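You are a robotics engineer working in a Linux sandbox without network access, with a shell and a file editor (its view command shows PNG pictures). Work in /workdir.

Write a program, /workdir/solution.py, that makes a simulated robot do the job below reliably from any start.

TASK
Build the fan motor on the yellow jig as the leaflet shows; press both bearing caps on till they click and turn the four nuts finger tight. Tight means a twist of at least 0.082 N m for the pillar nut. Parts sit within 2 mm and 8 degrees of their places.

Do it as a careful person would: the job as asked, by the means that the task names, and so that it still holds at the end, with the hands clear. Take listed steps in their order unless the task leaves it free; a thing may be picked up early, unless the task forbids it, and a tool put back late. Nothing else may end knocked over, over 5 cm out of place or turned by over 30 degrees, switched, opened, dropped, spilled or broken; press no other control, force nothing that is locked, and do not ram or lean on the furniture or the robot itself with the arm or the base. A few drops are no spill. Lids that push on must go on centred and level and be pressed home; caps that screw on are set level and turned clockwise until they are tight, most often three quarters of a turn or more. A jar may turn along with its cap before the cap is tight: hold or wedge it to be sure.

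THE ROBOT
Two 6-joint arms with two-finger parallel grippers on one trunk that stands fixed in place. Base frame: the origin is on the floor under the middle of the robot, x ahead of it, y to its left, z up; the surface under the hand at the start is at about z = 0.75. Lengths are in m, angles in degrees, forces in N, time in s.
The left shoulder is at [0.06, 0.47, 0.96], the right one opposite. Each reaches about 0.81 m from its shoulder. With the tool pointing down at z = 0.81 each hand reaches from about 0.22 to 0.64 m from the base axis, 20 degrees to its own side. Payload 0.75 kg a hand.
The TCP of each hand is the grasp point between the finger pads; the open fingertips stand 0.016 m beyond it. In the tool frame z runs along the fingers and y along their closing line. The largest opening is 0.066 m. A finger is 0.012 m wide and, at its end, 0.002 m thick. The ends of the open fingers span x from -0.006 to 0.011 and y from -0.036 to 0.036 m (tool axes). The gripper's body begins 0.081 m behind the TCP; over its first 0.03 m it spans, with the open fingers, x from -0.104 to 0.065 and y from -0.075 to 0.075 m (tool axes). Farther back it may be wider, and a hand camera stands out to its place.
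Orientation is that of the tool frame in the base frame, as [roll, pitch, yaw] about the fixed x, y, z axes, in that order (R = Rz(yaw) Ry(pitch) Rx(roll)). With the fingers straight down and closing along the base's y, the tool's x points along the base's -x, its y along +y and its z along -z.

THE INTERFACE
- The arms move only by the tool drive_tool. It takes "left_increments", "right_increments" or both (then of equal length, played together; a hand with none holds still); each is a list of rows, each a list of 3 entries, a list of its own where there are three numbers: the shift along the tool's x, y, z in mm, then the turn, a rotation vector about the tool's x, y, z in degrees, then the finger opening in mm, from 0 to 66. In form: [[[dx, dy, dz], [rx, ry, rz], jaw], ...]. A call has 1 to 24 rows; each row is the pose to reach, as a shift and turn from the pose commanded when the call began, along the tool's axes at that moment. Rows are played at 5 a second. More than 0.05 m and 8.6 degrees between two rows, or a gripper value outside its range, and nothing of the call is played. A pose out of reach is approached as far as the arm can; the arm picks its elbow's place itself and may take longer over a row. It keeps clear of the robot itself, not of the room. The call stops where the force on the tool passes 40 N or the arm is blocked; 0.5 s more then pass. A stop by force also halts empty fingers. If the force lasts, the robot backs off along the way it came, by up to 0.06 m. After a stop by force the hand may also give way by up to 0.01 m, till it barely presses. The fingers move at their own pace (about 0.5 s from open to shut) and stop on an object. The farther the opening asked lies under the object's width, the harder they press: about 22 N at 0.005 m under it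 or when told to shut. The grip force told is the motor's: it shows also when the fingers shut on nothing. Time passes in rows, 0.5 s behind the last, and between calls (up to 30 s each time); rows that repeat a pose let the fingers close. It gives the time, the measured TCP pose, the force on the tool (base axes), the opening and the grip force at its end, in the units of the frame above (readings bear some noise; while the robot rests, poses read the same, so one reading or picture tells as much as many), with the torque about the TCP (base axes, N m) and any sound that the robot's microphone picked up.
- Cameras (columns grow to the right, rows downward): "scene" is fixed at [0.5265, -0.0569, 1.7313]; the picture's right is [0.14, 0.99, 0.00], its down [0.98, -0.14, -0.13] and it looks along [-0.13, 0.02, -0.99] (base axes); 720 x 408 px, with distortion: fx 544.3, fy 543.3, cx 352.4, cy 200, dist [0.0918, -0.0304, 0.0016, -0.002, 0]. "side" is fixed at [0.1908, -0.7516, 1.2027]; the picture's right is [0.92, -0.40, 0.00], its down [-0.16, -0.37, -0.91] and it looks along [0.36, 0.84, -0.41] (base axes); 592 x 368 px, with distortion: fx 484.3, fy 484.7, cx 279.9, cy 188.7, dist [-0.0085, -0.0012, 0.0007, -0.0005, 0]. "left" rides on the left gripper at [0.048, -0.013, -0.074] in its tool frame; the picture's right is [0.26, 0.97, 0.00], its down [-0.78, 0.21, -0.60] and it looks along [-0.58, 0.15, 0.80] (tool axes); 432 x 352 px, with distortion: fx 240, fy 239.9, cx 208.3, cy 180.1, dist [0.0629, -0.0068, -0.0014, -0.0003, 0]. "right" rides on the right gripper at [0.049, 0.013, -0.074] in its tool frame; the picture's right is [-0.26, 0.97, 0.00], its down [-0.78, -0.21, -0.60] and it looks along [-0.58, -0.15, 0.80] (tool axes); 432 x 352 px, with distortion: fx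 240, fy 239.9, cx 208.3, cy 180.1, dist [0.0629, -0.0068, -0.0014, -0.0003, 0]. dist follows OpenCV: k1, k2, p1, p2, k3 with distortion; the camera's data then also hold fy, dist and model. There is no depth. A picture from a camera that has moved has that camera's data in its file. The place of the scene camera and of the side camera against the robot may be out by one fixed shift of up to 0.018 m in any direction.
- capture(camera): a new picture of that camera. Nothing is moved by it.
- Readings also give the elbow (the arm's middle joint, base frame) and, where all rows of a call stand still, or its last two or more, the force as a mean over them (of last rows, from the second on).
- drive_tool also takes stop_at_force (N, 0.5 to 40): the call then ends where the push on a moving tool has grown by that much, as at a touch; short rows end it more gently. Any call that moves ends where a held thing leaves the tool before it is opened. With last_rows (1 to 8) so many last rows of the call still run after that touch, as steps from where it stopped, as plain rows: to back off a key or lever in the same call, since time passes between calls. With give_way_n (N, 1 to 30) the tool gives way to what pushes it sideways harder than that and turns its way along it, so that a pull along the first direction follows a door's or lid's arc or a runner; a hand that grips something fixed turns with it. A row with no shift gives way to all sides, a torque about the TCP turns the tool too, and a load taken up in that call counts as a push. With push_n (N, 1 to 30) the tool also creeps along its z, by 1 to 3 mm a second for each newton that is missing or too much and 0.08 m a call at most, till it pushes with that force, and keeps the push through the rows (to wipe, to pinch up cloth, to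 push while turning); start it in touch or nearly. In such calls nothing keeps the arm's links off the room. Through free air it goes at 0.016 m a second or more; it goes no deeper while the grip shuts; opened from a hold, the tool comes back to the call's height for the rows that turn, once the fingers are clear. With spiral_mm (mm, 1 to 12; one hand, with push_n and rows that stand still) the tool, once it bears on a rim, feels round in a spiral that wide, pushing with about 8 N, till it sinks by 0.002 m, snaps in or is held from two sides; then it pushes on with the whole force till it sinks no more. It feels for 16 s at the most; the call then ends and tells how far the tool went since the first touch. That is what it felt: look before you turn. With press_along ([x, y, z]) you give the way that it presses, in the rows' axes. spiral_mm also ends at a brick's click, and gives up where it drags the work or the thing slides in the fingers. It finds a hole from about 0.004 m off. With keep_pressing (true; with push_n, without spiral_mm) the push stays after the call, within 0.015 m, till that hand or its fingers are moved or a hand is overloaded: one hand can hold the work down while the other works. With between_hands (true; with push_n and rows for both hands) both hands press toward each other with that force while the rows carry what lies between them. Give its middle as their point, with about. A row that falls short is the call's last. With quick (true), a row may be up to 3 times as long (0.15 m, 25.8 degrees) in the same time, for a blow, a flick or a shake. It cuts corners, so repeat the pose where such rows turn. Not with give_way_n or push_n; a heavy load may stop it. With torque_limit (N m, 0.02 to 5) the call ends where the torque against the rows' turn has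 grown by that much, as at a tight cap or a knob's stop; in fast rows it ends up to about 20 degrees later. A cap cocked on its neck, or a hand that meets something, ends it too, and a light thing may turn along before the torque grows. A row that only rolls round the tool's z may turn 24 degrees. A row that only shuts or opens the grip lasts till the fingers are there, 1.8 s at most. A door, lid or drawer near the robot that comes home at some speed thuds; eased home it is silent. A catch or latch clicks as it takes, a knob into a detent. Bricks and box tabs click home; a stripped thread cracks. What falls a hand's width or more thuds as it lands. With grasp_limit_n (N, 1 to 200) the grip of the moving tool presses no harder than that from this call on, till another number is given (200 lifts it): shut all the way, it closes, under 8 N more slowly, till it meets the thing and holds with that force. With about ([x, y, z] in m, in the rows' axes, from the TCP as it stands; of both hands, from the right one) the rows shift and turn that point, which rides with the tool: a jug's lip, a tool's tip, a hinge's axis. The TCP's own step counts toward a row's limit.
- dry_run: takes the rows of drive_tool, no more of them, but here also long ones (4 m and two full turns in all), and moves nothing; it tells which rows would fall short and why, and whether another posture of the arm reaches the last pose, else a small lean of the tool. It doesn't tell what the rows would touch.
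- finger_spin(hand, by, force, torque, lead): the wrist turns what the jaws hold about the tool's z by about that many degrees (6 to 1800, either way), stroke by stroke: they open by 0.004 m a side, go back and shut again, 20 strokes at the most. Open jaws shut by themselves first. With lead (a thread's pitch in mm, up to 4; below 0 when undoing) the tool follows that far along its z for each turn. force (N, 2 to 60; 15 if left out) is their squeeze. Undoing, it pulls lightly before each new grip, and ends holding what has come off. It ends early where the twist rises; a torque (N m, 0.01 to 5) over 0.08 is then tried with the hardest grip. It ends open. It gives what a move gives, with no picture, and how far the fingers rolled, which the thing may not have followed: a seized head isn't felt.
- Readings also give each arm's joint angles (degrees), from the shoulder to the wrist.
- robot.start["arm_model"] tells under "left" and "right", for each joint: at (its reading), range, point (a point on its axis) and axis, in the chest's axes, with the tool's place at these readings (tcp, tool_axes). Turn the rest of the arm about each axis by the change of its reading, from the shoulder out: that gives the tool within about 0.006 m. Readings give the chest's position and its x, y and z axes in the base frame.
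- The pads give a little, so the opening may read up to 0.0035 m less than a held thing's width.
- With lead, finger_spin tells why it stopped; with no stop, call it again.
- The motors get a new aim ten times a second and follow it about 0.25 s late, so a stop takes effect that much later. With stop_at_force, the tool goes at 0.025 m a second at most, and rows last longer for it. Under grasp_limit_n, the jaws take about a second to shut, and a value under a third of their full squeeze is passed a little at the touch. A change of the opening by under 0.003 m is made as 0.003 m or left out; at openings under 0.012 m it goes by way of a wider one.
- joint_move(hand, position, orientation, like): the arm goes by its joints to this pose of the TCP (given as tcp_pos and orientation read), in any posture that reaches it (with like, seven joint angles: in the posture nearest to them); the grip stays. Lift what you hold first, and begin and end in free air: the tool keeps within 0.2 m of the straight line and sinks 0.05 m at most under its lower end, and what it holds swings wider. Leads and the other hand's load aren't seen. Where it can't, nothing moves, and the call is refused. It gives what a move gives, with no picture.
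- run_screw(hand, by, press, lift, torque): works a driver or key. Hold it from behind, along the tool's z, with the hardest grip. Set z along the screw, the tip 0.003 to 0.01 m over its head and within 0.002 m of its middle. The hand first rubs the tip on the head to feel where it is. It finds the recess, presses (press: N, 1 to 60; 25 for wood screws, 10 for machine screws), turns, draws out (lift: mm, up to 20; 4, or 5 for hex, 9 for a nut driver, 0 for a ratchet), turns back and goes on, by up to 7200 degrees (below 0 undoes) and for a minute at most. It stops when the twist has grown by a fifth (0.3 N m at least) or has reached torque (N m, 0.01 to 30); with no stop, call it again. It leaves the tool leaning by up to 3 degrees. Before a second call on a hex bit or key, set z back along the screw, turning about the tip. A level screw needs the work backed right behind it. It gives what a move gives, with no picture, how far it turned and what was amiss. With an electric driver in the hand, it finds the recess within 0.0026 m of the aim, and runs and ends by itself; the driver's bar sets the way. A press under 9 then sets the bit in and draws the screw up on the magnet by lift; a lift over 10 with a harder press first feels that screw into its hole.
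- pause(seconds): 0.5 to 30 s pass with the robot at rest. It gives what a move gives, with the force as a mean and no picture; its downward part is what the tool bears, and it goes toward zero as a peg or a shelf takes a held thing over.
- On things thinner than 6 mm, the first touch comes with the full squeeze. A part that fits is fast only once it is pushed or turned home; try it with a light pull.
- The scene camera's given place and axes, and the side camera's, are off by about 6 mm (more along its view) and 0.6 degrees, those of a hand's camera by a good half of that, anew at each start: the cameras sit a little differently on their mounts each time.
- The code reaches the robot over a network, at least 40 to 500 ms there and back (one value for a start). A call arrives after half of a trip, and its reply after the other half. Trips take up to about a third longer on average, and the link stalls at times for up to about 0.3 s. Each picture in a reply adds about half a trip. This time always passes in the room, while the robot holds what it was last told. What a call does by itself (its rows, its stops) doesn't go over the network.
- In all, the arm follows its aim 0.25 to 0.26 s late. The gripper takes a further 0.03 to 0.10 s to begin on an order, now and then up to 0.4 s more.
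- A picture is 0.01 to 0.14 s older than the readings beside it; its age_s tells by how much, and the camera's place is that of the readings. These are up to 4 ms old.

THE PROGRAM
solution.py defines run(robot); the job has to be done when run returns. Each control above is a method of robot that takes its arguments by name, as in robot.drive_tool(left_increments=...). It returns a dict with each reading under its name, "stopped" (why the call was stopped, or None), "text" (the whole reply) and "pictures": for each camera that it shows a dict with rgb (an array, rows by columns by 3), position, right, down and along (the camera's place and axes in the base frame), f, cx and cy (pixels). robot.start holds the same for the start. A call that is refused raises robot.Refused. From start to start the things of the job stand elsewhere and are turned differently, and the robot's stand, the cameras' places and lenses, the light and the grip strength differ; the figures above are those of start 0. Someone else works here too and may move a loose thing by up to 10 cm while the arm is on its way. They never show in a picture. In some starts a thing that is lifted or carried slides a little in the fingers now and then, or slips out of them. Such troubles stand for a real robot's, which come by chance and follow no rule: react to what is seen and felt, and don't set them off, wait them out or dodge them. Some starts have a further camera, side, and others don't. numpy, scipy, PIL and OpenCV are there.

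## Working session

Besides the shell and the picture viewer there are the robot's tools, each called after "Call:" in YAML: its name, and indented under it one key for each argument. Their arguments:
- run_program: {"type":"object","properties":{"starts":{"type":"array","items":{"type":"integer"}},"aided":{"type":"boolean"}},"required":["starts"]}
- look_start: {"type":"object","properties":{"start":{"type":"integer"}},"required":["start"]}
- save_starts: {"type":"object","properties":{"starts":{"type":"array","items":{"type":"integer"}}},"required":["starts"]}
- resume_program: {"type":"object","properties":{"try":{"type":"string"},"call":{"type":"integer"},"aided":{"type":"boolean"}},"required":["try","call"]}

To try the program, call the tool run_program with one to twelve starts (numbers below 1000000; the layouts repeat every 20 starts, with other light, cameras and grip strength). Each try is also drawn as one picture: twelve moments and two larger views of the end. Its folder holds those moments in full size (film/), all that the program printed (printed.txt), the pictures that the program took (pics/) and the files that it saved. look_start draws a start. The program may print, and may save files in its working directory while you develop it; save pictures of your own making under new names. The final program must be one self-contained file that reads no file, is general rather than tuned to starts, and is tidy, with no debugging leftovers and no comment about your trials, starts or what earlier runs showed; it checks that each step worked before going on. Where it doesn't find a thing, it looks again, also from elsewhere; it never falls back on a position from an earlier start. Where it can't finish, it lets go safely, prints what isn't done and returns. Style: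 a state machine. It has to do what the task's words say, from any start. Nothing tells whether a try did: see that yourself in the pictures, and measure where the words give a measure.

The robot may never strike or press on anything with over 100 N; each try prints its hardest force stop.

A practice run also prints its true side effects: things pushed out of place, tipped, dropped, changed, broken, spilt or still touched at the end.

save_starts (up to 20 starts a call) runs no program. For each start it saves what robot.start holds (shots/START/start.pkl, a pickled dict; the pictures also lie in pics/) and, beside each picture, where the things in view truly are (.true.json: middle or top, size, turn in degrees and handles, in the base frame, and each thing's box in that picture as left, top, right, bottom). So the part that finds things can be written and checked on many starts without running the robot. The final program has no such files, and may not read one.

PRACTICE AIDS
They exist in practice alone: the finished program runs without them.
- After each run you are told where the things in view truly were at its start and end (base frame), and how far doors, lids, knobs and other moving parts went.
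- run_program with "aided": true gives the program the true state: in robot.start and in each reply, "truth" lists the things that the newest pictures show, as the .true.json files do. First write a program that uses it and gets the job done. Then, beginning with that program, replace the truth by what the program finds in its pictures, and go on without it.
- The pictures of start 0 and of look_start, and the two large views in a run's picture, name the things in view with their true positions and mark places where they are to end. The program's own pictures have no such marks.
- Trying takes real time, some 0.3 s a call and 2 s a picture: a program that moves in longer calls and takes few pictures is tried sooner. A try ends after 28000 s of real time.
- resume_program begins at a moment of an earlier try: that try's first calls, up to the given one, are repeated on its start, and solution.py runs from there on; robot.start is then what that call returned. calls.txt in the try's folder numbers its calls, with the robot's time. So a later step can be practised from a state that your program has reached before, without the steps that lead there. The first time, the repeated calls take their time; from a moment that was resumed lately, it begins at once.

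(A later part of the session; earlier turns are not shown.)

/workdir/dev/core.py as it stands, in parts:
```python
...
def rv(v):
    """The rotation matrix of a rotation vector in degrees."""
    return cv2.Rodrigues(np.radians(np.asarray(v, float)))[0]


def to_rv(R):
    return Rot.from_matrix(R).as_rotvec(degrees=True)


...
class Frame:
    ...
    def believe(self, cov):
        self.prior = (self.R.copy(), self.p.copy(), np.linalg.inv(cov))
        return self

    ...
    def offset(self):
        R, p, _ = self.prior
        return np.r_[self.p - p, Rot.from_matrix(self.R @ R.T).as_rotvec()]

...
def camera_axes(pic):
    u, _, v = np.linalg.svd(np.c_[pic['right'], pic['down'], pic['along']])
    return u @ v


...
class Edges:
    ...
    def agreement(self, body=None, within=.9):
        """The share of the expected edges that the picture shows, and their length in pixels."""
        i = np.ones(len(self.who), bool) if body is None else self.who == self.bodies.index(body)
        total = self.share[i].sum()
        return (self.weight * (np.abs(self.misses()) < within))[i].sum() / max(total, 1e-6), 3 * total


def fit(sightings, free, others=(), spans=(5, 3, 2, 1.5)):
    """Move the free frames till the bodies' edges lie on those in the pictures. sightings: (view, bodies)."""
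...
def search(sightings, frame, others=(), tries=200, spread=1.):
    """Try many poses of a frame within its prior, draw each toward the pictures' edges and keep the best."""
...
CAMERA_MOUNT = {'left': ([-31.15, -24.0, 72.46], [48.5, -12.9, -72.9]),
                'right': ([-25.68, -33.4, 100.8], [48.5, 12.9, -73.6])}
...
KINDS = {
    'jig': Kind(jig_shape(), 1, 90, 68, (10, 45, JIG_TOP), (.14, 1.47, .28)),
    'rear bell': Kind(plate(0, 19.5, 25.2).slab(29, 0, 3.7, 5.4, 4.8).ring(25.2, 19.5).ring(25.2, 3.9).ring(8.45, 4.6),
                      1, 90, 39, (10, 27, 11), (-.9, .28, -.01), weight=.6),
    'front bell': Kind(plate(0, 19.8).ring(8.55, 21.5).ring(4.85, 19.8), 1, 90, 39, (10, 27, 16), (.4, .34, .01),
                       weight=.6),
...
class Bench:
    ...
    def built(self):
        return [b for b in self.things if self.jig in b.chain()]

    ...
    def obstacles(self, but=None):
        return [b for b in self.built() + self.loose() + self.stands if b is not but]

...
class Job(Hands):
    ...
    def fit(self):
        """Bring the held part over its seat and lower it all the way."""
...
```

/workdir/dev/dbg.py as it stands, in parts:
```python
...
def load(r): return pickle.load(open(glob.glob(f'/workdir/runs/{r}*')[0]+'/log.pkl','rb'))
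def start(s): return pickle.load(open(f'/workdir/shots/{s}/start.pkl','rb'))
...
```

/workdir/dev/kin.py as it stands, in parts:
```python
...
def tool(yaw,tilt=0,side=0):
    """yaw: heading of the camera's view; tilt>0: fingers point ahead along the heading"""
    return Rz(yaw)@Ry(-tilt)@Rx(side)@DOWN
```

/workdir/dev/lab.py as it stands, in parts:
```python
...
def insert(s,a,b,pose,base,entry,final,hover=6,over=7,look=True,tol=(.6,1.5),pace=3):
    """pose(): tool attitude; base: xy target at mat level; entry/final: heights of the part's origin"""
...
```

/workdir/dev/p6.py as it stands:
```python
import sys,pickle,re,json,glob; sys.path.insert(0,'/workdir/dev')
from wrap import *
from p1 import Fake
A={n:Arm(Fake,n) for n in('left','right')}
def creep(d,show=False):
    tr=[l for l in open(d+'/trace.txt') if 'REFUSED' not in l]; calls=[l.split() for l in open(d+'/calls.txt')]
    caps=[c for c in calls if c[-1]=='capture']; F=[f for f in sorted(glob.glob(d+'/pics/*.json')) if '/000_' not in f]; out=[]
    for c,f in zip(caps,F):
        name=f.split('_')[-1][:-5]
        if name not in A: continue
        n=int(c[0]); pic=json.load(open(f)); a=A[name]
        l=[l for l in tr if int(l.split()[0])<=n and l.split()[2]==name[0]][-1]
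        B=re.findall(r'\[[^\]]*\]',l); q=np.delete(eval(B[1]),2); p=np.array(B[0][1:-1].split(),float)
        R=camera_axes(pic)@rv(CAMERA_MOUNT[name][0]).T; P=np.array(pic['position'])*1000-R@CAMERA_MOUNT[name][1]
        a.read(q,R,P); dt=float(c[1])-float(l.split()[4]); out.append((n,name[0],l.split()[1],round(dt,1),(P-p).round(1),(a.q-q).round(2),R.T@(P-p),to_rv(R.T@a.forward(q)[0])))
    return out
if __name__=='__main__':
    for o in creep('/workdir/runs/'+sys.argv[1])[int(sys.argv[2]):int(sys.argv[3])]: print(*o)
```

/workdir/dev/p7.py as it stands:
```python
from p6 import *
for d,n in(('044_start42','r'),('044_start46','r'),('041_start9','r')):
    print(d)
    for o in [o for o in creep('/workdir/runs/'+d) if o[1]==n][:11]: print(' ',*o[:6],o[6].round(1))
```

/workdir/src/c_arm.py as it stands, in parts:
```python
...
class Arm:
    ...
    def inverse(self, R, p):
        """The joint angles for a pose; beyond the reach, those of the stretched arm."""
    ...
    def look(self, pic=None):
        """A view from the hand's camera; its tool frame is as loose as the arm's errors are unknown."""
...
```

View /workdir/v/a.png

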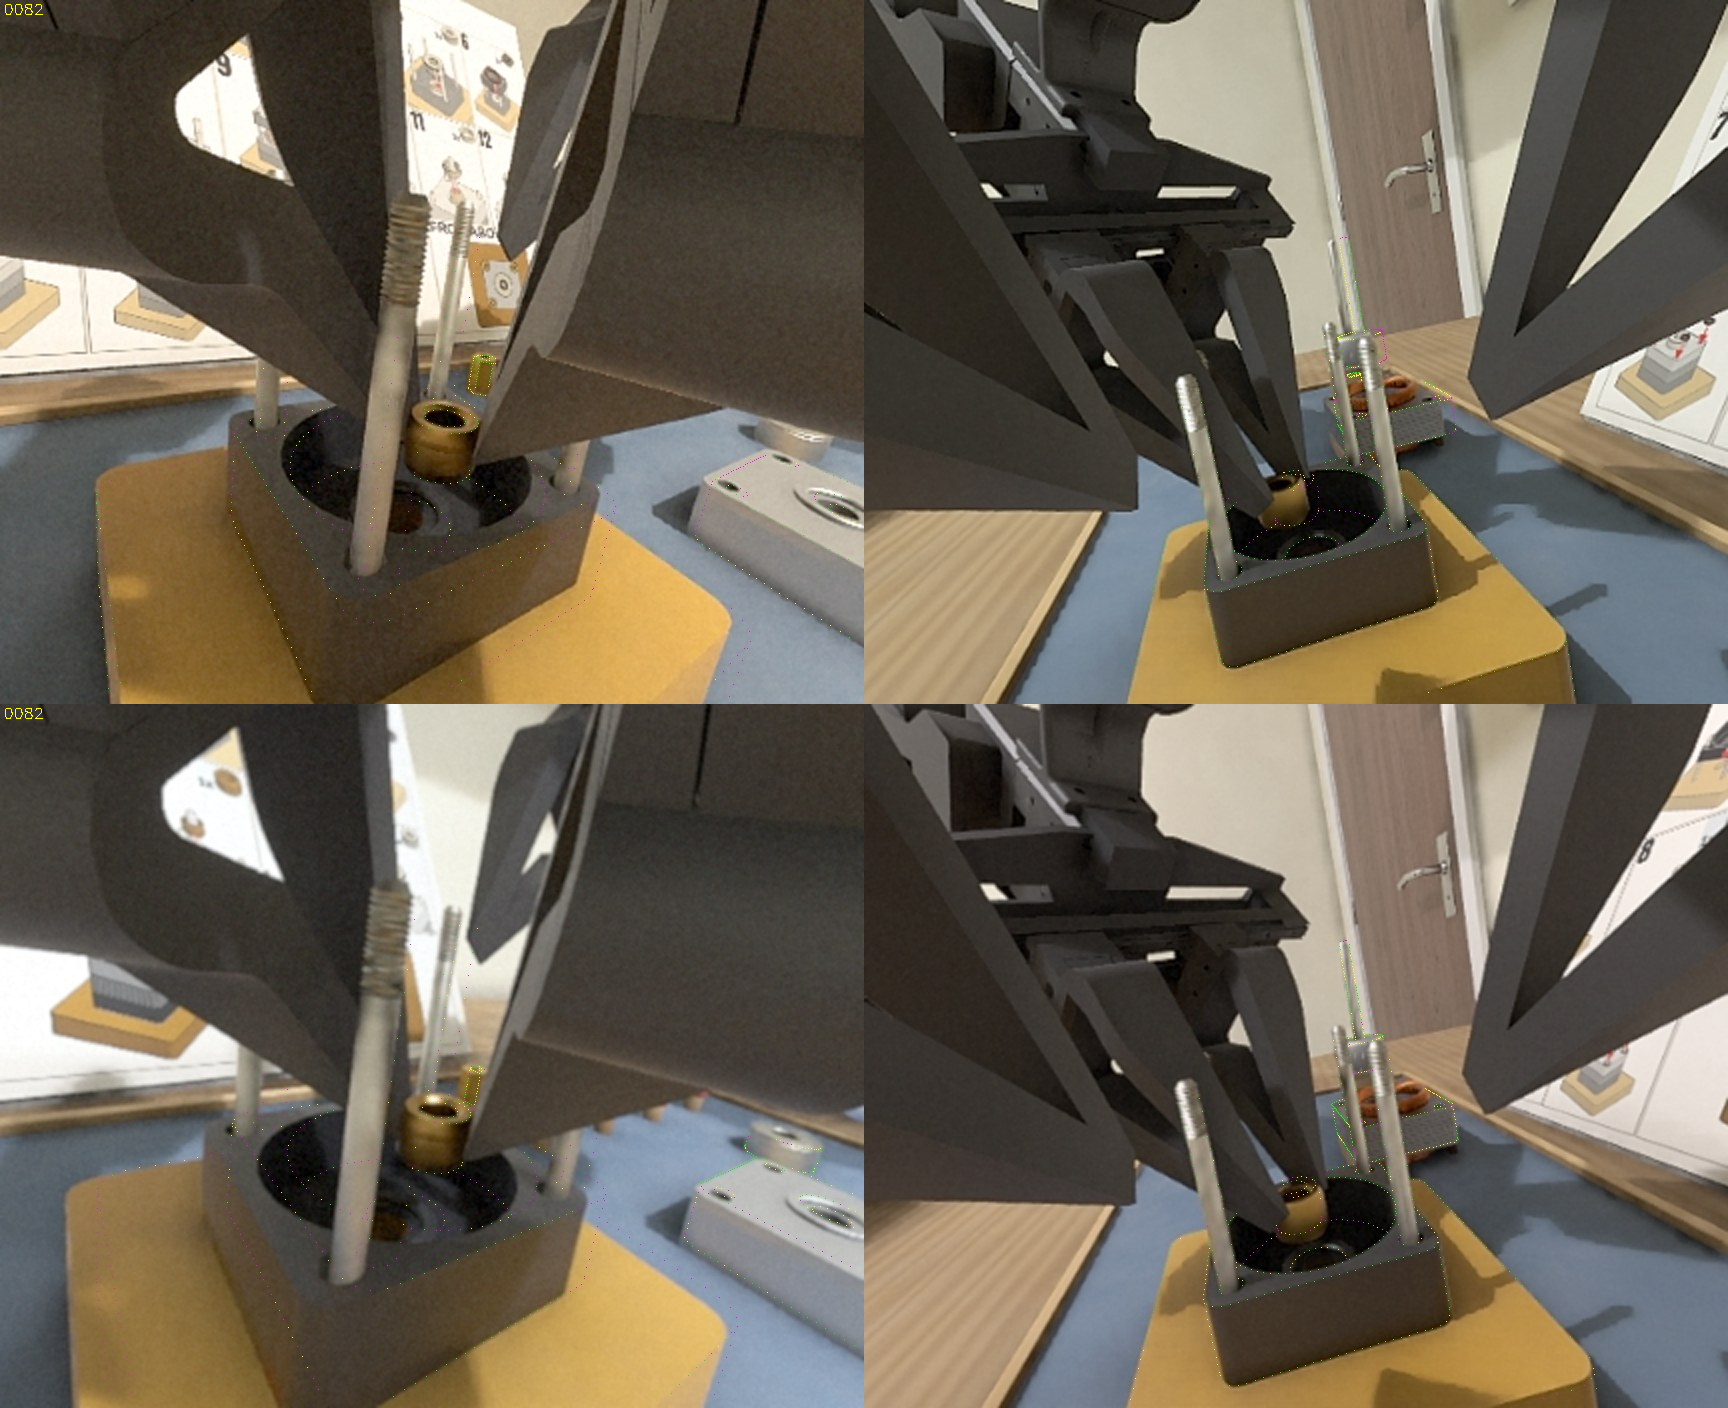

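```bash
cd /workdir/dev; python3 p7.py; cat ../runs/044_start42/pics/000_right.json; echo; head -5 ../runs/044_start42/trace.txt; cat p1.py | head -20; ls ../shots
```

```text
044_start42
  7 r drive 0.5 [ 2.4  0.1 -1.5] [-0.22  0.36 -0.2  -0.12 -0.23 -0.11] [-1.5 -0.5  2.3]
  11 r drive 0.5 [ 1.8  0.4 -1.8] [-0.02  0.34 -0.16 -0.03 -0.16 -0.06] [-1.  -1.1  2.1]
  20 r drive 0.5 [ 2.6 -0.5 -1.5] [-0.26  0.3  -0.14 -0.18 -0.22 -0.11] [-1.5 -1.2  2.4]
  38 r drive 0.2 [ 2.4 -0.5 -1.5] [-0.2   0.19 -0.06 -0.1  -0.13 -0.14] [-1.6 -0.6  2.3]
  44 r drive 0.2 [ 2.2 -0.3 -1.1] [-0.26  0.12 -0.05 -0.1  -0.09 -0.13] [-1.6 -0.4  1.8]
  49 r drive 0.5 [ 2.5 -0.2 -0.8] [-0.2   0.16 -0.22 -0.04 -0.2  -0.12] [-2.1 -0.3  1.7]
  53 r joint 0.5 [ 2.2 -0.1 -2.2] [-0.14  0.24 -0.12 -0.05 -0.19 -0.11] [-1.2 -0.3  2.9]
  61 r joint 0.6 [ 1.9 -0.3 -1.9] [-0.13  0.22 -0.18 -0.03 -0.24 -0.1 ] [-1.1 -0.4  2.5]
  67 r joint 0.5 [ 2.  -0.4 -1.7] [-0.17  0.24 -0.18 -0.07 -0.24 -0.13] [-1.2 -0.6  2.3]
  76 r joint 0.5 [ 1.8 -0.6 -1.8] [-0.15  0.22 -0.16 -0.05 -0.21 -0.12] [-1.  -0.7  2.3]
  80 r joint 0.5 [ 2.  -0.5 -2.6] [-0.14  0.33 -0.16 -0.03 -0.25 -0.1 ] [-0.8 -0.7  3.2]
044_start46
  7 r drive 0.7 [-0.4  0.1 -0.9] [ 0.01  0.07  0.08  0.05 -0.02  0.09] [0.7 0.3 0.6]
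  11 r drive 0.6 [ 0.   0.8 -0.1] [ 0.02 -0.04  0.    0.04 -0.03  0.04] [-0.5  0.5  0.3]
  30 r drive 0.3 [-0.1  0.8  0. ] [ 0.03  0.04 -0.05  0.01 -0.03  0.04] [ 0.1  0.8 -0.1]
  36 r drive 0.3 [-0.5  0.6  0. ] [ 0.08 -0.08  0.03  0.01  0.06  0.03] [ 0.5  0.6 -0.2]
  41 r drive 0.7 [-0.3  0.9 -0.2] [ 0.04  0.02 -0.02  0.03 -0.02  0.05] [0.4 0.9 0.1]
  49 r joint 0.6 [-1.   0.4 -2.3] [ 0.04  0.15  0.13  0.03 -0.01  0.06] [1.8 0.4 1.8]
  59 r joint 0.6 [-0.4  1.4 -1.3] [ 0.08  0.15  0.   -0.   -0.06  0.02] [0.8 1.4 1.1]
  63 r joint 0.6 [-0.6  0.3 -3. ] [ 0.02  0.22  0.07  0.02 -0.01  0.08] [1.7 0.3 2.6]
  70 r drive 0.6 [-0.3  0.6 -0.3] [ 0.06  0.01 -0.    0.01 -0.03  0.05] [0.4 0.6 0.1]
  84 r drive 7.4 [-0.4  0.5 -1.9] [ 0.05  0.14  0.04  0.05 -0.03  0.03] [1.  0.4 1.7]
  88 r drive 10.6 [-0.6  0.5 -2.5] [ 0.05  0.18  0.06  0.05 -0.04  0.03] [1.4 0.6 2.1]
041_start9
  7 r drive 0.3 [-0.9 -0.6 -0.4] [ 0.01 -0.16  0.21 -0.01  0.02 -0.01] [ 1.1 -0.4 -0.1]
  11 r drive 0.3 [-0.6 -0.7 -0.2] [-0.06 -0.12  0.21 -0.01  0.05 -0.03] [0.9 0.1 0. ]
  30 r drive 0.1 [-0.6 -0.8  0. ] [ 0.01 -0.14  0.17  0.    0.06  0.04] [ 0.6 -0.8 -0.2]
  36 r drive 0.1 [-0.4 -0.2  1.1] [ 0.04 -0.22  0.18  0.    0.09  0.03] [ 0.1 -0.2 -1.1]
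  41 r drive 0.3 [-0.8 -0.5 -0. ] [ 0.04 -0.13  0.16 -0.01  0.12  0.01] [ 0.8 -0.5 -0.2]
  51 r joint 0.3 [-0.5 -0.5 -0.6] [ 0.05 -0.09  0.19  0.02  0.11  0.02] [ 0.7 -0.4  0.5]
  58 r drive 0.4 [-0.7 -0.6 -0. ] [ 0.02 -0.11  0.19 -0.    0.1   0.03] [ 0.7 -0.6 -0.2]
  73 r drive 6.9 [-0.8 -1.3 -1.4] [-0.13 -0.05  0.29 -0.03  0.13 -0.  ] [1.9 0.9 0. ]
  77 r drive 9.5 [-0.9 -1.4 -1.9] [-0.13 -0.02  0.31 -0.04  0.12 -0.  ] [2.3 1.  0.2]
  83 r drive 17.0 [-1.1 -1.6 -3.2] [-0.14  0.09  0.35 -0.04  0.09 -0.01] [3.5 1.1 1. ]
  99 r drive 6.9 [-0.4  0.2  0.1] [ 0.04 -0.02  0.12 -0.03  0.08 -0.01] [ 0.1  0.3 -0.3]
{"position": [0.2581, -0.1671, 1.1755], "right": [0.2503, 0.9681, -0.0139], "down": [0.7826, -0.1939, 0.5916], "along": [0.5701, -0.159, -0.8061], "f": 240.0, "cx": 208.3, "cy": 180.1, "fy": 239.9, "dist": [0.0629, -0.0068, -0.0014, -0.0003, 0], "model": "radial", "age_s": 0.088}
1 joint l 0 1.1 [ 341.8   88.8 1034. ] [53.6, 24.5, 0.0, 60.7, 0.0, 95.8, 53.3] [0.8, -2.6, 0.8] 0.0 0.066
2 joint r 0 2.0 [ 304.4 -180.  1103.6] [49.9, 5.1, 0.0, 75.3, 0.0, 100.4, 49.6] [-0.9, -0.1, -0.9] -0.04 0.066
4 drive l 16 6.3 [371.5 110.9 943.8] [55.7, 14.0, 0.0, 97.8, -20.9, 50.7, 51.6] [-0.4, -0.7, 2.3] 0.09 0.066
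5 drive r 19 10.8 [ 379.  -216.8  942.3] [44.2, 0.8, 0.0, 116.2, -17.7, 42.2, 40.4] [-0.2, 0.3, 1.8] -0.09 0.066
8 drive l 13 17.8 [484.6 194.9 918.8] [31.1, 25.2, 0.0, 82.8, 5.5, 61.0, -17.5] [0.0, -0.8, 1.7] 0.0 0.066
import sys,pickle,time; sys.path.insert(0,'/workdir/dev')
from core import *
np.set_printoptions(precision=2,suppress=True,linewidth=200)
class Fake:
    Refused=RuntimeError
    start=pickle.load(open('/workdir/shots/9/start.pkl','rb'))
def true_job():
    j=Job(Fake); b=j.bench=Bench(np.array([520.2,-60,758.]))
    def add(n,x,y): b.things.append(Body(KINDS[n].shape,p=(x,y,758+KINDS[n].stand),name=n))
    for n,x,y in [('front bell',475,-195),('rear bell',475,75),('stator',585,75),('armature',595,165),('spacer',595,215)]: add(n,x,y)
    for k,x,y,y2 in (('bush',455,155,-275),('felt',455,208,-328),('cap',515,175,-295)): add(k,x,y); add(k,x,y2)
    for k in range(4): add('washer',570,-175-48*k); add('nut',620,-175-48*k)
    b.mat=Frame(p=(535,-57,758)); b.mat_half=np.array([110,303.])
    b.stands=[Body(ARMATURE_BLOCK,p=(595,165,758))]
    return j
if __name__=='__main__':
  j=true_job(); b=j.bench
  while j.done<len(STEPS):
    t=time.time()
    try: j.choose()
0
1
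10
11
12
13
14
15
16
17
18
19
2
3
4
5
6
7
8
9
```

```bash
cd /workdir/dev; cat > q1.py <<'E'
import sys,pickle; sys.path.insert(0,'/workdir/dev')
from core import *
np.set_printoptions(precision=2,suppress=True,linewidth=200)
from p1 import Fake
for s in range(20):
    st=pickle.load(open('/workdir/shots/%d/start.pkl'%s,'rb')); o=[s]
    for n in('left','right'):
        R=Rot.from_euler('xyz',st[n+'_orientation'],degrees=True).as_matrix(); p=np.array(st[n+'_tcp_pos'])*1000; pic=st['pictures'][n]
        o+=[R.T@(np.array(pic['position'])*1000-p)-CAMERA_MOUNT[n][1], to_rv(R.T@camera_axes(pic)@rv(CAMERA_MOUNT[n][0]).T)]
    print(*o)
E
python3 q1.py; ls ../start0 ../shots/0; cat ../shots/0/pics/000_right.json
```

```text
0 [0.46 0.09 0.11] [0.07 0.06 0.01] [-0.45  0.39 -0.16] [ 0.   -0.    0.04]
1 [-0.41  0.15  0.03] [-0.   -0.    0.01] [-0.24 -0.48  0.07] [ 0.01 -0.04  0.03]
2 [-0.01  0.52 -0.14] [-0.07 -0.05 -0.05] [-0.69 -0.47 -0.09] [ 0.   -0.1  -0.07]
3 [-0.41 -0.18  0.05] [0.04 0.07 0.08] [ 0.11 -0.62 -0.23] [0.03 0.09 0.12]
4 [-0.02 -0.55  0.23] [ 0.02 -0.03  0.02] [ 0.92 -0.04  0.22] [ 0.03 -0.07 -0.04]
5 [-0.26  0.37 -0.35] [0.   0.02 0.03] [-0.4  -0.42 -0.03] [-0.04  0.04  0.08]
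6 [-0.04 -0.25  0.15] [ 0.   -0.02  0.04] [ 0.99 -0.33 -0.25] [-0.01  0.08  0.06]
7 [0.26 0.17 0.13] [ 0.04  0.1  -0.  ] [-0.43  0.49  0.08] [0.02 0.12 0.07]
8 [ 0.82  0.04 -0.07] [ 0.1   0.   -0.07] [0.02 0.5  0.06] [ 0.05  0.01 -0.04]
9 [-0.41 -0.14  0.41] [-0.03 -0.09 -0.11] [ 0.6  -0.35 -0.15] [-0.02 -0.05 -0.03]
10 [ 0.59 -0.34 -0.08] [-0.01 -0.03  0.03] [0.65 0.44 0.09] [0.   0.01 0.04]
11 [-0.48  0.15 -0.09] [ 0.02 -0.06  0.02] [ 0.2  -0.63  0.07] [-0.01  0.03  0.06]
12 [-0.17 -0.53  0.04] [-0.09 -0.06 -0.09] [ 0.78 -0.43 -0.29] [-0.04 -0.09 -0.08]
13 [0.29 0.36 0.12] [-0.02 -0.03 -0.08] [-0.8   0.22 -0.1 ] [-0.06 -0.03  0.05]
14 [-0.24  0.48 -0.17] [ 0.02 -0.05  0.05] [-0.24 -0.51 -0.05] [-0.01 -0.06  0.  ]
15 [ 0.51 -0.26  0.52] [-0.05  0.    0.01] [-0.08  0.94  0.1 ] [-0.1  -0.03  0.01]
16 [-0.01  0.37 -0.08] [-0.01  0.04 -0.04] [-0.3  -0.6  -0.01] [ 0.04  0.07 -0.02]
17 [ 0.12 -0.15 -0.08] [-0.04  0.02 -0.01] [ 0.55  0.75 -0.  ] [ 0.01 -0.01 -0.01]
18 [-0.48  0.05  0.01] [0.02 0.08 0.03] [ 0.15 -0.76  0.2 ] [-0.    0.09  0.02]
19 [0.36 0.67 0.14] [-0.03  0.02  0.03] [-0.72  0.01  0.11] [-0.08  0.03  0.12]
../shots/0:
pics
start.pkl

../start0:
pics
{"position": [0.3149, -0.1925, 1.0741], "right": [0.2534, 0.9673, -0.0136], "down": [0.7833, -0.1969, 0.5896], "along": [0.5677, -0.16, -0.8075], "f": 240.0, "cx": 208.3, "cy": 180.1, "fy": 239.9, "dist": [0.0629, -0.0068, -0.0014, -0.0003, 0], "model": "radial", "age_s": 0.03}
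```

Call:
save_starts:
  starts: [41,42,43,44,45,46,47]

```text
shots/41: start.pkl, pics/000_scene.true.json, pics/000_right.true.json, pics/000_left.true.json, pics/000_side.true.json
shots/42: start.pkl, pics/000_scene.true.json, pics/000_right.true.json, pics/000_left.true.json, pics/000_side.true.json
shots/43: start.pkl, pics/000_scene.true.json, pics/000_right.true.json, pics/000_left.true.json, pics/000_side.true.json
shots/44: start.pkl, pics/000_scene.true.json, pics/000_right.true.json, pics/000_left.true.json, pics/000_side.true.json
shots/45: start.pkl, pics/000_scene.true.json, pics/000_right.true.json, pics/000_left.true.json, pics/000_side.true.json
shots/46: start.pkl, pics/000_scene.true.json, pics/000_right.true.json, pics/000_left.true.json, pics/000_side.true.json
shots/47: start.pkl, pics/000_scene.true.json, pics/000_right.true.json, pics/000_left.true.json, pics/000_side.true.json
```

```bash
cd /workdir/dev; sed -i 's/for s in range(20)/for s in range(41,48)/' q1.py; python3 q1.py; cat > q2.py <<'E'
from p6 import *
for d,n in(('044_start42','r'),('044_start42','l'),('044_start8','l')):
    print(d,n)
    for o in [o for o in creep('/workdir/runs/'+d) if o[1]==n][:13]: print(' ',*o[:6],o[6].round(1),o[7].round(2))
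E
python3 q2.py; python3 -c "
import pickle
s=pickle.load(open('/workdir/shots/42/start.pkl','rb'))
print({k:v for k,v in s.items() if k not in('pictures','arm_model','text')}); print(s['text'][:1500])"
```

```text
41 [ 0.59  0.08 -0.08] [ 0.01 -0.    0.04] [-0.23  0.47 -0.13] [-0.09  0.01  0.03]
42 [0.02 0.45 0.02] [ 0.09  0.02 -0.11] [-1.62 -0.59  1.97] [ 0.06  0.06 -0.14]
43 [-0.21 -0.25 -0.27] [ 0.01  0.01 -0.08] [ 0.33 -0.45 -0.18] [ 0.01  0.04 -0.  ]
44 [0.79 0.34 0.14] [-0.08  0.13 -0.09] [-0.18  0.6   0.16] [-0.16  0.14 -0.08]
45 [-0.11 -0.62 -0.4 ] [ 0.08 -0.03  0.11] [ 0.6  -0.22 -0.04] [ 0.09 -0.01  0.09]
46 [ 0.66 -0.04 -0.06] [-0.03  0.01 -0.01] [-0.02  0.7   0.01] [-0.03  0.05 -0.05]
47 [ 0.78 -0.37  0.25] [-0.15 -0.03 -0.12] [0.54 0.86 0.07] [-0.17 -0.03 -0.08]
044_start42 r
  7 r drive 0.5 [ 2.4  0.1 -1.5] [-0.22  0.36 -0.2  -0.12 -0.23 -0.11] [-1.5 -0.5  2.3] [0.05 0.01 0.15]
  11 r drive 0.5 [ 1.8  0.4 -1.8] [-0.02  0.34 -0.16 -0.03 -0.16 -0.06] [-1.  -1.1  2.1] [ 0.05 -0.11  0.1 ]
  20 r drive 0.5 [ 2.6 -0.5 -1.5] [-0.26  0.3  -0.14 -0.18 -0.22 -0.11] [-1.5 -1.2  2.4] [-0.01  0.16  0.15]
  38 r drive 0.2 [ 2.4 -0.5 -1.5] [-0.2   0.19 -0.06 -0.1  -0.13 -0.14] [-1.6 -0.6  2.3] [-0.02 -0.04  0.2 ]
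  44 r drive 0.2 [ 2.2 -0.3 -1.1] [-0.26  0.12 -0.05 -0.1  -0.09 -0.13] [-1.6 -0.4  1.8] [-0.04 -0.02  0.1 ]
  49 r drive 0.5 [ 2.5 -0.2 -0.8] [-0.2   0.16 -0.22 -0.04 -0.2  -0.12] [-2.1 -0.3  1.7] [ 0.03 -0.05  0.06]
  53 r joint 0.5 [ 2.2 -0.1 -2.2] [-0.14  0.24 -0.12 -0.05 -0.19 -0.11] [-1.2 -0.3  2.9] [-0.02 -0.04  0.13]
  61 r joint 0.6 [ 1.9 -0.3 -1.9] [-0.13  0.22 -0.18 -0.03 -0.24 -0.1 ] [-1.1 -0.4  2.5] [0.1  0.01 0.1 ]
  67 r joint 0.5 [ 2.  -0.4 -1.7] [-0.17  0.24 -0.18 -0.07 -0.24 -0.13] [-1.2 -0.6  2.3] [0.04 0.02 0.14]
  76 r joint 0.5 [ 1.8 -0.6 -1.8] [-0.15  0.22 -0.16 -0.05 -0.21 -0.12] [-1.  -0.7  2.3] [ 0.03 -0.03  0.14]
  80 r joint 0.5 [ 2.  -0.5 -2.6] [-0.14  0.33 -0.16 -0.03 -0.25 -0.1 ] [-0.8 -0.7  3.2] [ 0.01 -0.1   0.14]
  84 r joint 0.5 [ 2.3 -0.4 -3.2] [-0.19  0.4  -0.15 -0.05 -0.26 -0.13] [-0.9 -0.6  3.8] [-0.09 -0.16  0.18]
  91 r joint 0.5 [ 2.  -0.5 -1.5] [-0.18  0.23 -0.11 -0.05 -0.15 -0.12] [-1.3 -0.6  2.1] [-0.09 -0.12  0.12]
044_start42 l
  6 l drive 4.7 [-0.6  0.9 -1.3] [ 0.01 -0.06  0.32  0.09  0.09  0.08] [1.3 0.7 0.8] [ 0.07 -0.15  0.14]
  10 l drive 3.5 [-0.4  1.1 -1.9] [-0.15  0.    0.17  0.04  0.03  0.05] [1.5 0.5 1.6] [-0.08 -0.04  0.28]
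  13 l drive 0.2 [-0.6  0.7 -0.6] [-0.03 -0.12  0.21  0.05  0.12  0.08] [0.7 0.8 0.4] [ 0.06 -0.02  0.18]
  19 l drive 3.8 [-0.7  1.   0.1] [ 0.02 -0.16  0.25  0.06  0.08  0.05] [ 0.8  0.8 -0.5] [-0.04  0.01  0.1 ]
  22 l drive 0.2 [-0.6  1.  -0.4] [-0.03 -0.1   0.21  0.06  0.07  0.06] [0.5 1.1 0.2] [-0.02 -0.04  0.16]
  28 l drive 0.2 [-0.5  0.7 -0.3] [-0.02 -0.08  0.15  0.05  0.05  0.08] [0.4 0.8 0.1] [-0.02  0.01  0.19]
  30 l drive 0.2 [-0.3  0.6 -0.6] [ 0.02 -0.1   0.15  0.08  0.06  0.1 ] [0.5 0.6 0.5] [-0.07 -0.02  0.21]
  35 l drive 0.2 [-1.1  0.5 -0.4] [ 0.07 -0.14  0.18  0.1   0.11  0.13] [1.1 0.5 0. ] [-0.04 -0.04  0.22]
  48 l drive 4.5 [ 0.4  1.7 -1.9] [-0.16  0.04  0.17  0.02  0.08  0.02] [ 2.5  0.4 -0.4] [0.05 0.07 0.31]
  52 l drive 7.5 [ 0.2  1.8 -2.6] [-0.15  0.08  0.22  0.    0.08  0.01] [ 3.2  0.1 -0. ] [0.06 0.05 0.34]
  60 l drive 14.2 [ 0.3  2.  -3.7] [-0.17  0.17  0.22  0.01  0.04  0.01] [4.2 0.4 0.4] [0.05 0.04 0.42]
  66 l drive 19.1 [ 0.5  2.3 -4.5] [-0.2   0.25  0.23  0.01  0.02  0.01] [5.  0.6 0.6] [0.04 0.03 0.52]
  75 l drive 32.5 [ 0.3  2.5 -5.9] [-0.21  0.35  0.28  0.02  0.    0.03] [6.3 0.5 1.2] [-0.    0.    0.67]
044_start8 l
  6 l drive 4.2 [-1.2  0.4 -1.7] [ 0.06 -0.05  0.26  0.06  0.1   0.09] [1.9 0.1 1. ] [ 0.12 -0.09  0.1 ]
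  10 l drive 3.6 [-0.9  0.2 -0.8] [-0.03 -0.05  0.21  0.08  0.08  0.09] [ 0.9 -0.6  0.6] [-0.11 -0.05  0.26]
  13 l drive 0.1 [-1.   0.  -0.2] [ 0.09 -0.08  0.17  0.07  0.06  0.09] [ 1.  -0.  -0.3] [-0.02  0.01  0.13]
  19 l drive 0.1 [-1.   0.1  0.1] [ 0.07 -0.1   0.21  0.08  0.12  0.09] [ 0.9  0.  -0.6] [ 0.05 -0.07  0.14]
  21 l drive 0.1 [-1.2  0.  -0.1] [ 0.06 -0.08  0.13  0.07  0.04  0.11] [ 1.1  0.  -0.4] [-0.08  0.04  0.2 ]
  26 l drive 0.1 [-1.1  0.  -0.1] [ 0.05 -0.08  0.12  0.06  0.06  0.1 ] [ 1.  -0.  -0.4] [-0.05  0.01  0.17]
  40 l drive 4.4 [-1.4  0.7 -0.1] [ 0.02 -0.28  0.31  0.05  0.11  0.05] [ 1.4 -0.1 -0.7] [0.   0.06 0.12]
  44 l drive 6.8 [-1.6  0.9 -0.1] [ 0.02 -0.32  0.35  0.05  0.13  0.05] [ 1.7 -0.  -0.8] [0.01 0.06 0.12]
  48 l drive 9.3 [-1.7  1.   0. ] [ 0.02 -0.36  0.37  0.05  0.14  0.05] [ 1.7  0.  -1. ] [0.01 0.07 0.12]
  58 l drive 17.1 [-2.1  1.2  0.4] [ 0.03 -0.47  0.43  0.05  0.19  0.06] [ 2.  -0.  -1.5] [0.02 0.12 0.13]
  65 l drive 28.4 [-2.4  1.5  1. ] [ 0.03 -0.61  0.48  0.05  0.22  0.06] [ 2.   0.1 -2.3] [0.02 0.22 0.14]
  68 l drive 0.2 [-0.5  0.2 -0.1] [-0.03 -0.12  0.19  0.03  0.07  0.02] [ 0.3 -0.5 -0.1] [-0.02  0.09  0.13]
  76 l drive 0.1 [-0.6  0.5 -0. ] [-0.07 -0.11  0.23  0.02  0.07  0.02] [ 0.5 -0.5 -0.4] [-0.02  0.04  0.17]
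{'stopped': None, 'clock': 0.0, 'left_tcp_pos': [0.3417, 0.0887, 1.034], 'left_orientation': [179.2, -0.6, 179.8], 'left_wrist_force': [-0.2, 0.7, -0.6], 'left_wrist_torque': [0.0, 0.0, -0.02], 'left_finger_gap': 0.066, 'left_finger_force': 0.0, 'left_joint angles': [53.6, 24.5, 0.0, 60.7, 0.0, 95.8, 53.3], 'left_elbow': [0.1661, 0.3259, 1.208], 'right_tcp_pos': [0.3044, -0.18, 1.1036], 'right_orientation': [-179.4, -0.5, -179.8], 'right_wrist_force': [0.6, -0.7, -0.7], 'right_wrist_torque': [0.01, 0.01, -0.02], 'right_finger_gap': 0.066, 'right_finger_force': 0.0, 'right_joint angles': [49.9, 5.1, 0.0, 75.3, 0.0, 100.4, 49.6], 'right_elbow': [0.1159, -0.4041, 1.2529], 'chest position': [0.0, -0.0001, 0.9601], 'chest axes': [[1.0, 0.0, 0.0], [0.0, 1.0, 0.0], [0.0, 0.0, 1.0]]}
clock: 0.0
left_tcp_pos: [0.3417, 0.0887, 1.034]
left_orientation: [179.2, -0.6, 179.8]
left_wrist_force: [-0.2, 0.7, -0.6]
left_wrist_torque: [0.0, 0.0, -0.02]
left_finger_gap: 0.066
left_finger_force: 0.0
left_joint angles: [53.6, 24.5, 0.0, 60.7, 0.0, 95.8, 53.3]
left_elbow: [0.1661, 0.3259, 1.208]
right_tcp_pos: [0.3044, -0.18, 1.1036]
right_orientation: [-179.4, -0.5, -179.8]
right_wrist_force: [0.6, -0.7, -0.7]
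right_wrist_torque: [0.01, 0.01, -0.02]
right_finger_gap: 0.066
right_finger_force: 0.0
right_joint angles: [49.9, 5.1, 0.0, 75.3, 0.0, 100.4, 49.6]
right_elbow: [0.1159, -0.4041, 1.2529]
chest position: [0.0, -0.0001, 0.9601]
chest axes: [[1.0, 0.0, 0.0], [0.0, 1.0, 0.0], [0.0, 0.0, 1.0]]
```

```bash
cd /workdir/dev; cat > q3.py <<'E'
from p6 import *
for d in ['041_start9']+['044_start%d'%k for k in(8,41,42,43,44,45,46,47)]:
  C=creep('/workdir/runs/'+d)
  for n in 'lr':
    O=[o for o in C if o[1]==n and o[2]=='drive' and o[3]<.8]
    B=np.array([o[4] for o in O]); T=np.array([o[6] for o in O]); r=np.array([o[7] for o in O])
    md=lambda X:np.median(np.abs(X-np.median(X,0)),0)
    print(d,n,len(O),'base',np.median(B,0),md(B),'tool',np.median(T,0),md(T),'rot',np.median(r,0),md(r))
E
python3 q3.py
```

```text
041_start9 l 30 base [ 0.1   0.25 -0.4 ] [0.25 0.15 0.1 ] tool [0.45 0.19 0.23] [0.11 0.29 0.11] rot [0.05 0.06 0.07] [0.03 0.03 0.03]
041_start9 r 47 base [-0.7 -0.6 -0.1] [0.1 0.1 0.1] tool [ 0.87 -0.37 -0.26] [0.21 0.3  0.15] rot [ 0.02  0.08 -0.01] [0.03 0.03 0.03]
044_start8 l 10 base [-1.    0.25 -0.1 ] [0.15 0.25 0.1 ] tool [ 0.92 -0.26 -0.4 ] [0.07 0.22 0.12] rot [-0.01  0.04  0.17] [0.03 0.04 0.03]
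044_start8 r 6 base [-0.2  0.6 -0.1] [0.15 0.2  0.1 ] tool [0.09 0.72 0.04] [0.12 0.21 0.09] rot [-0.04 -0.01  0.06] [0.01 0.04 0.01]
044_start41 l 8 base [-0.8   0.45 -0.05] [0.15 0.1  0.05] tool [ 0.86  0.12 -0.38] [0.07 0.31 0.07] rot [0.01 0.09 0.03] [0.02 0.04 0.05]
044_start41 r 7 base [ 0.1  0.6 -0.2] [0.1 0.1 0.1] tool [-0.15  0.47  0.27] [0.19 0.11 0.06] rot [ 0.    0.06 -0.07] [0.03 0.02 0.03]
044_start42 l 5 base [-0.6  0.7 -0.4] [0.1 0.1 0.1] tool [0.5  0.75 0.18] [0.06 0.14 0.17] rot [-0.02 -0.02  0.19] [0.02 0.02 0.02]
044_start42 r 7 base [ 2.4 -0.2 -1.5] [0.2 0.3 0.3] tool [-1.63 -0.53  2.15] [0.13 0.22 0.23] rot [ 0.03 -0.02  0.12] [0.03 0.02 0.03]
044_start43 l 8 base [-0.05 -0.05  0.15] [0.1  0.15 0.2 ] tool [ 0.07 -0.09 -0.2 ] [0.16 0.15 0.08] rot [-0.01  0.04  0.12] [0.02 0.02 0.05]
044_start43 r 6 base [-0.65 -0.35 -0.1 ] [0.15 0.05 0.1 ] tool [ 0.67 -0.35 -0.2 ] [0.08 0.04 0.14] rot [-0.02 -0.    0.02] [0.02 0.03 0.06]
044_start44 l 8 base [-1.1   0.35 -0.1 ] [0.  0.2 0.1] tool [ 1.22  0.21 -0.29] [0.09 0.11 0.27] rot [ 0.1  -0.05  0.11] [0.03 0.01 0.02]
044_start44 r 6 base [-0.2   0.9  -0.05] [0.1  0.05 0.2 ] tool [-0.01  0.87  0.01] [0.18 0.05 0.22] rot [ 0.16 -0.03  0.01] [0.05 0.03 0.05]
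044_start45 l 8 base [-0.25 -0.25  0.05] [0.05 0.45 0.1 ] tool [ 0.18 -0.39 -0.17] [0.09 0.24 0.06] rot [-0.1   0.15  0.03] [0.04 0.06 0.03]
044_start45 r 6 base [-0.65 -0.3   0.05] [0.15 0.05 0.05] tool [ 0.59 -0.22 -0.21] [0.13 0.16 0.11] rot [-0.12  0.09 -0.08] [0.05 0.04 0.04]
044_start46 l 8 base [-0.95  0.25 -0.5 ] [0.15 0.25 0.2 ] tool [ 1.12 -0.09 -0.11] [0.27 0.16 0.19] rot [0.08 0.04 0.08] [0.04 0.02 0.02]
044_start46 r 6 base [-0.3   0.7  -0.15] [0.15 0.1  0.15] tool [0.38 0.62 0.12] [0.18 0.17 0.17] rot [-0.    0.04 -0.06] [0.03 0.03 0.01]
044_start47 l 8 base [-1.05  0.3  -0.5 ] [0.25 0.25 0.3 ] tool [ 1.22 -0.28 -0.05] [0.26 0.11 0.17] rot [0.14 0.03 0.12] [0.02 0.02 0.01]
044_start47 r 2 base [-0.4   0.85 -0.2 ] [0.1  0.05 0.  ] tool [ 0.46  0.85 -0.01] [0.07 0.04 0.04] rot [0.12 0.03 0.02] [0.03 0.03 0.08]
```

```bash
cd /workdir/dev; cat > rp.py <<'E'
"""offline replay of pictures"""
import sys,pickle,re,json,glob; sys.path.insert(0,'/workdir/dev')
from wrap import *
import wrap as W
W.log=print
def pics(d):
    calls=[l.split() for l in open(d+'/calls.txt')]
    caps=[int(c[0]) for c in calls if c[-1]=='capture']; F=[f for f in sorted(glob.glob(d+'/pics/*.json')) if '/000_' not in f]
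    return dict(zip(caps,F)) if len(caps)==len(F) else dict(zip(caps[::-1],F[::-1]))
def load(f):
    p=json.load(open(f)); p['rgb']=cv2.imread(f[:-4]+'png')[...,::-1].copy(); return p
class Rep:
    Refused=RuntimeError
    def __init__(s,d,n): s.P=pics(d); s.n=n; s.clock=0
    def capture(s,camera):
        s.n+=1; assert camera in s.P[s.n],(s.n,s.P[s.n]); p=load(s.P[s.n]); a=s.job.arms[camera=='right']
        R=camera_axes(p)@rv(CAMERA_MOUNT[camera][0]).T; a.q=a.inverse(R,np.array(p['position'])*1000-R@CAMERA_MOUNT[camera][1])
        return {'pictures':{camera:p}}
def job(run,st,n):
    d=glob.glob('/workdir/runs/'+run+'*')[0]; j=pickle.load(open(d+'/st/%d.pkl'%st,'rb')); r=Rep(d,n); r.job=j; j.robot=r; j.keep=False
    for a in j.arms: a.robot=r
    for b in j.bench.things: b.shape=KINDS[b.name].shape
    return j
E
cat > q4.py <<'E'
from rp import *
for run in('044_start8','044_start44'):
  j=job(run,76,80); a=j.arms[0]; v=a.look(); T=j.bench.things; a.load.parent=v.tool
  C=np.linalg.inv(v.tool.prior[2]); print('sigma',np.sqrt(np.diag(C))*[1,1,1,57.3,57.3,57.3],a.errors)
  marks=[(v,j.bench.obstacles())]; marks=[(v,[b for b in T if b in j.bench.obstacles()])]; R0,p0=v.tool.R.copy(),v.tool.p.copy()
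  for tries,k,mk in((60,1,marks),(300,1,marks),(60,2,marks),(60,3,marks),(200,3,marks),(60,1,[(v,j.bench.built())]),(60,3,[(v,j.bench.built())])):
    v.tool.R,v.tool.p=R0.copy(),p0.copy(); v.tool.believe(C*k*k); t=time.time()
    search(mk,v.tool,T,tries=tries); d1=v.tool.offset(); e=fit(mk,[v.tool],T,spans=(3,2,1.5))[0]; d=v.tool.offset()
    print(tries,k,len(mk[0][1]),d1*[1,1,1,57.3,57.3,57.3],d*[1,1,1,57.3,57.3,57.3],'chi %.1f'%(d@np.linalg.inv(C)@d),'%.2f %d'%e.agreement(),'%.2fs'%(time.time()-t))
E
python3 q4.py
```

```text
sigma [0.84 0.67 0.67 0.2  0.2  0.19] [-0.27  0.4  -0.16  2.82  3.21 -1.38 -3.   -0.86 -0.77 -0.1  -0.15  0.03 15.55 10.02 -3.27  0.06 -0.24  0.48 -0.03 -0.02 -0.02 -0.01  0.01  0.01]
60 1 19 [-0.69 -1.63  1.2  -0.16  0.22 -0.14] [-0.42 -1.9   1.12 -0.05  0.1   0.14] chi 10.7 0.34 1939 0.11s
300 1 19 [-1.03 -1.69  1.28 -0.13  0.29 -0.19] [-0.48 -1.89  1.09 -0.06  0.1   0.13] chi 10.5 0.34 1941 0.11s
60 2 19 [-4.05 -0.59  0.61 -0.81  0.13 -0.28] [-4.13 -1.8   0.7  -0.31  0.13  0.38] chi 38.1 0.60 1991 0.06s
60 3 19 [-4.16 -2.18  0.77 -0.19  0.22  0.62] [-4.1  -2.27  0.7  -0.08  0.23  0.62] chi 48.2 0.75 1978 0.05s
200 3 19 [-4.18 -2.17  0.8  -0.2   0.23  0.62] [-4.1  -2.27  0.7  -0.08  0.23  0.62] chi 48.2 0.75 1978 0.09s
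60 1 2 [-3.21 -0.14  0.27 -0.21  0.42 -0.14] [-3.7  -0.36  0.05 -0.03  0.05  0.03] chi 20.2 0.28 1501 0.04s
60 3 2 [-4.05 -2.3   0.63  0.01  0.22  0.58] [-4.08 -2.3   0.68 -0.01  0.24  0.64] chi 49.3 0.76 1496 0.03s
sigma [1.45 0.94 0.81 0.21 0.23 0.2 ] [ 0.48  0.36 -0.45 -1.28 -0.35  2.83  1.68  0.43 -5.33  0.51 -0.42 -0.22  8.61  5.82 -3.    0.25  0.02 -0.68 -0.02  0.01  0.02 -0.01 -0.   -0.  ]
60 1 18 [-2.1  -0.66  2.71 -0.6  -0.13 -0.03] [-1.99 -0.91  2.52 -0.53 -0.31  0.07] chi 16.4 0.29 2049 0.10s
300 1 18 [-2.2  -1.24  2.79 -0.52 -0.23  0.01] [-2.01 -1.35  2.53 -0.49 -0.33  0.08] chi 16.2 0.30 2050 0.11s
60 2 18 [-2.56 -1.31  3.38 -0.84 -0.15 -0.08] [-2.55 -1.23  3.32 -1.   -0.28 -0.34] chi 43.5 0.31 2093 0.05s
60 3 18 [-2.45 -3.09  3.21 -0.68 -0.11 -0.  ] [-2.41 -3.28  2.98 -0.82 -0.41 -0.2 ] chi 38.9 0.35 2111 0.05s
200 3 18 [-2.25 -6.96  2.74 -0.12 -0.28  0.32] [-2.33 -6.93  2.77 -0.1  -0.48  0.3 ] chi 69.2 0.65 2107 0.09s
60 1 2 [-0.92 -0.54  1.14  0.02 -0.03 -0.02] [-0.72 -0.68  0.87  0.    0.04  0.11] chi 2.2 0.21 1492 0.04s
60 3 2 [-2.67 -1.69  3.61 -1.67 -0.39 -0.11] [-2.85 -1.63  3.64 -1.97 -0.59 -0.13] chi 104.1 0.26 1487 0.04s
```

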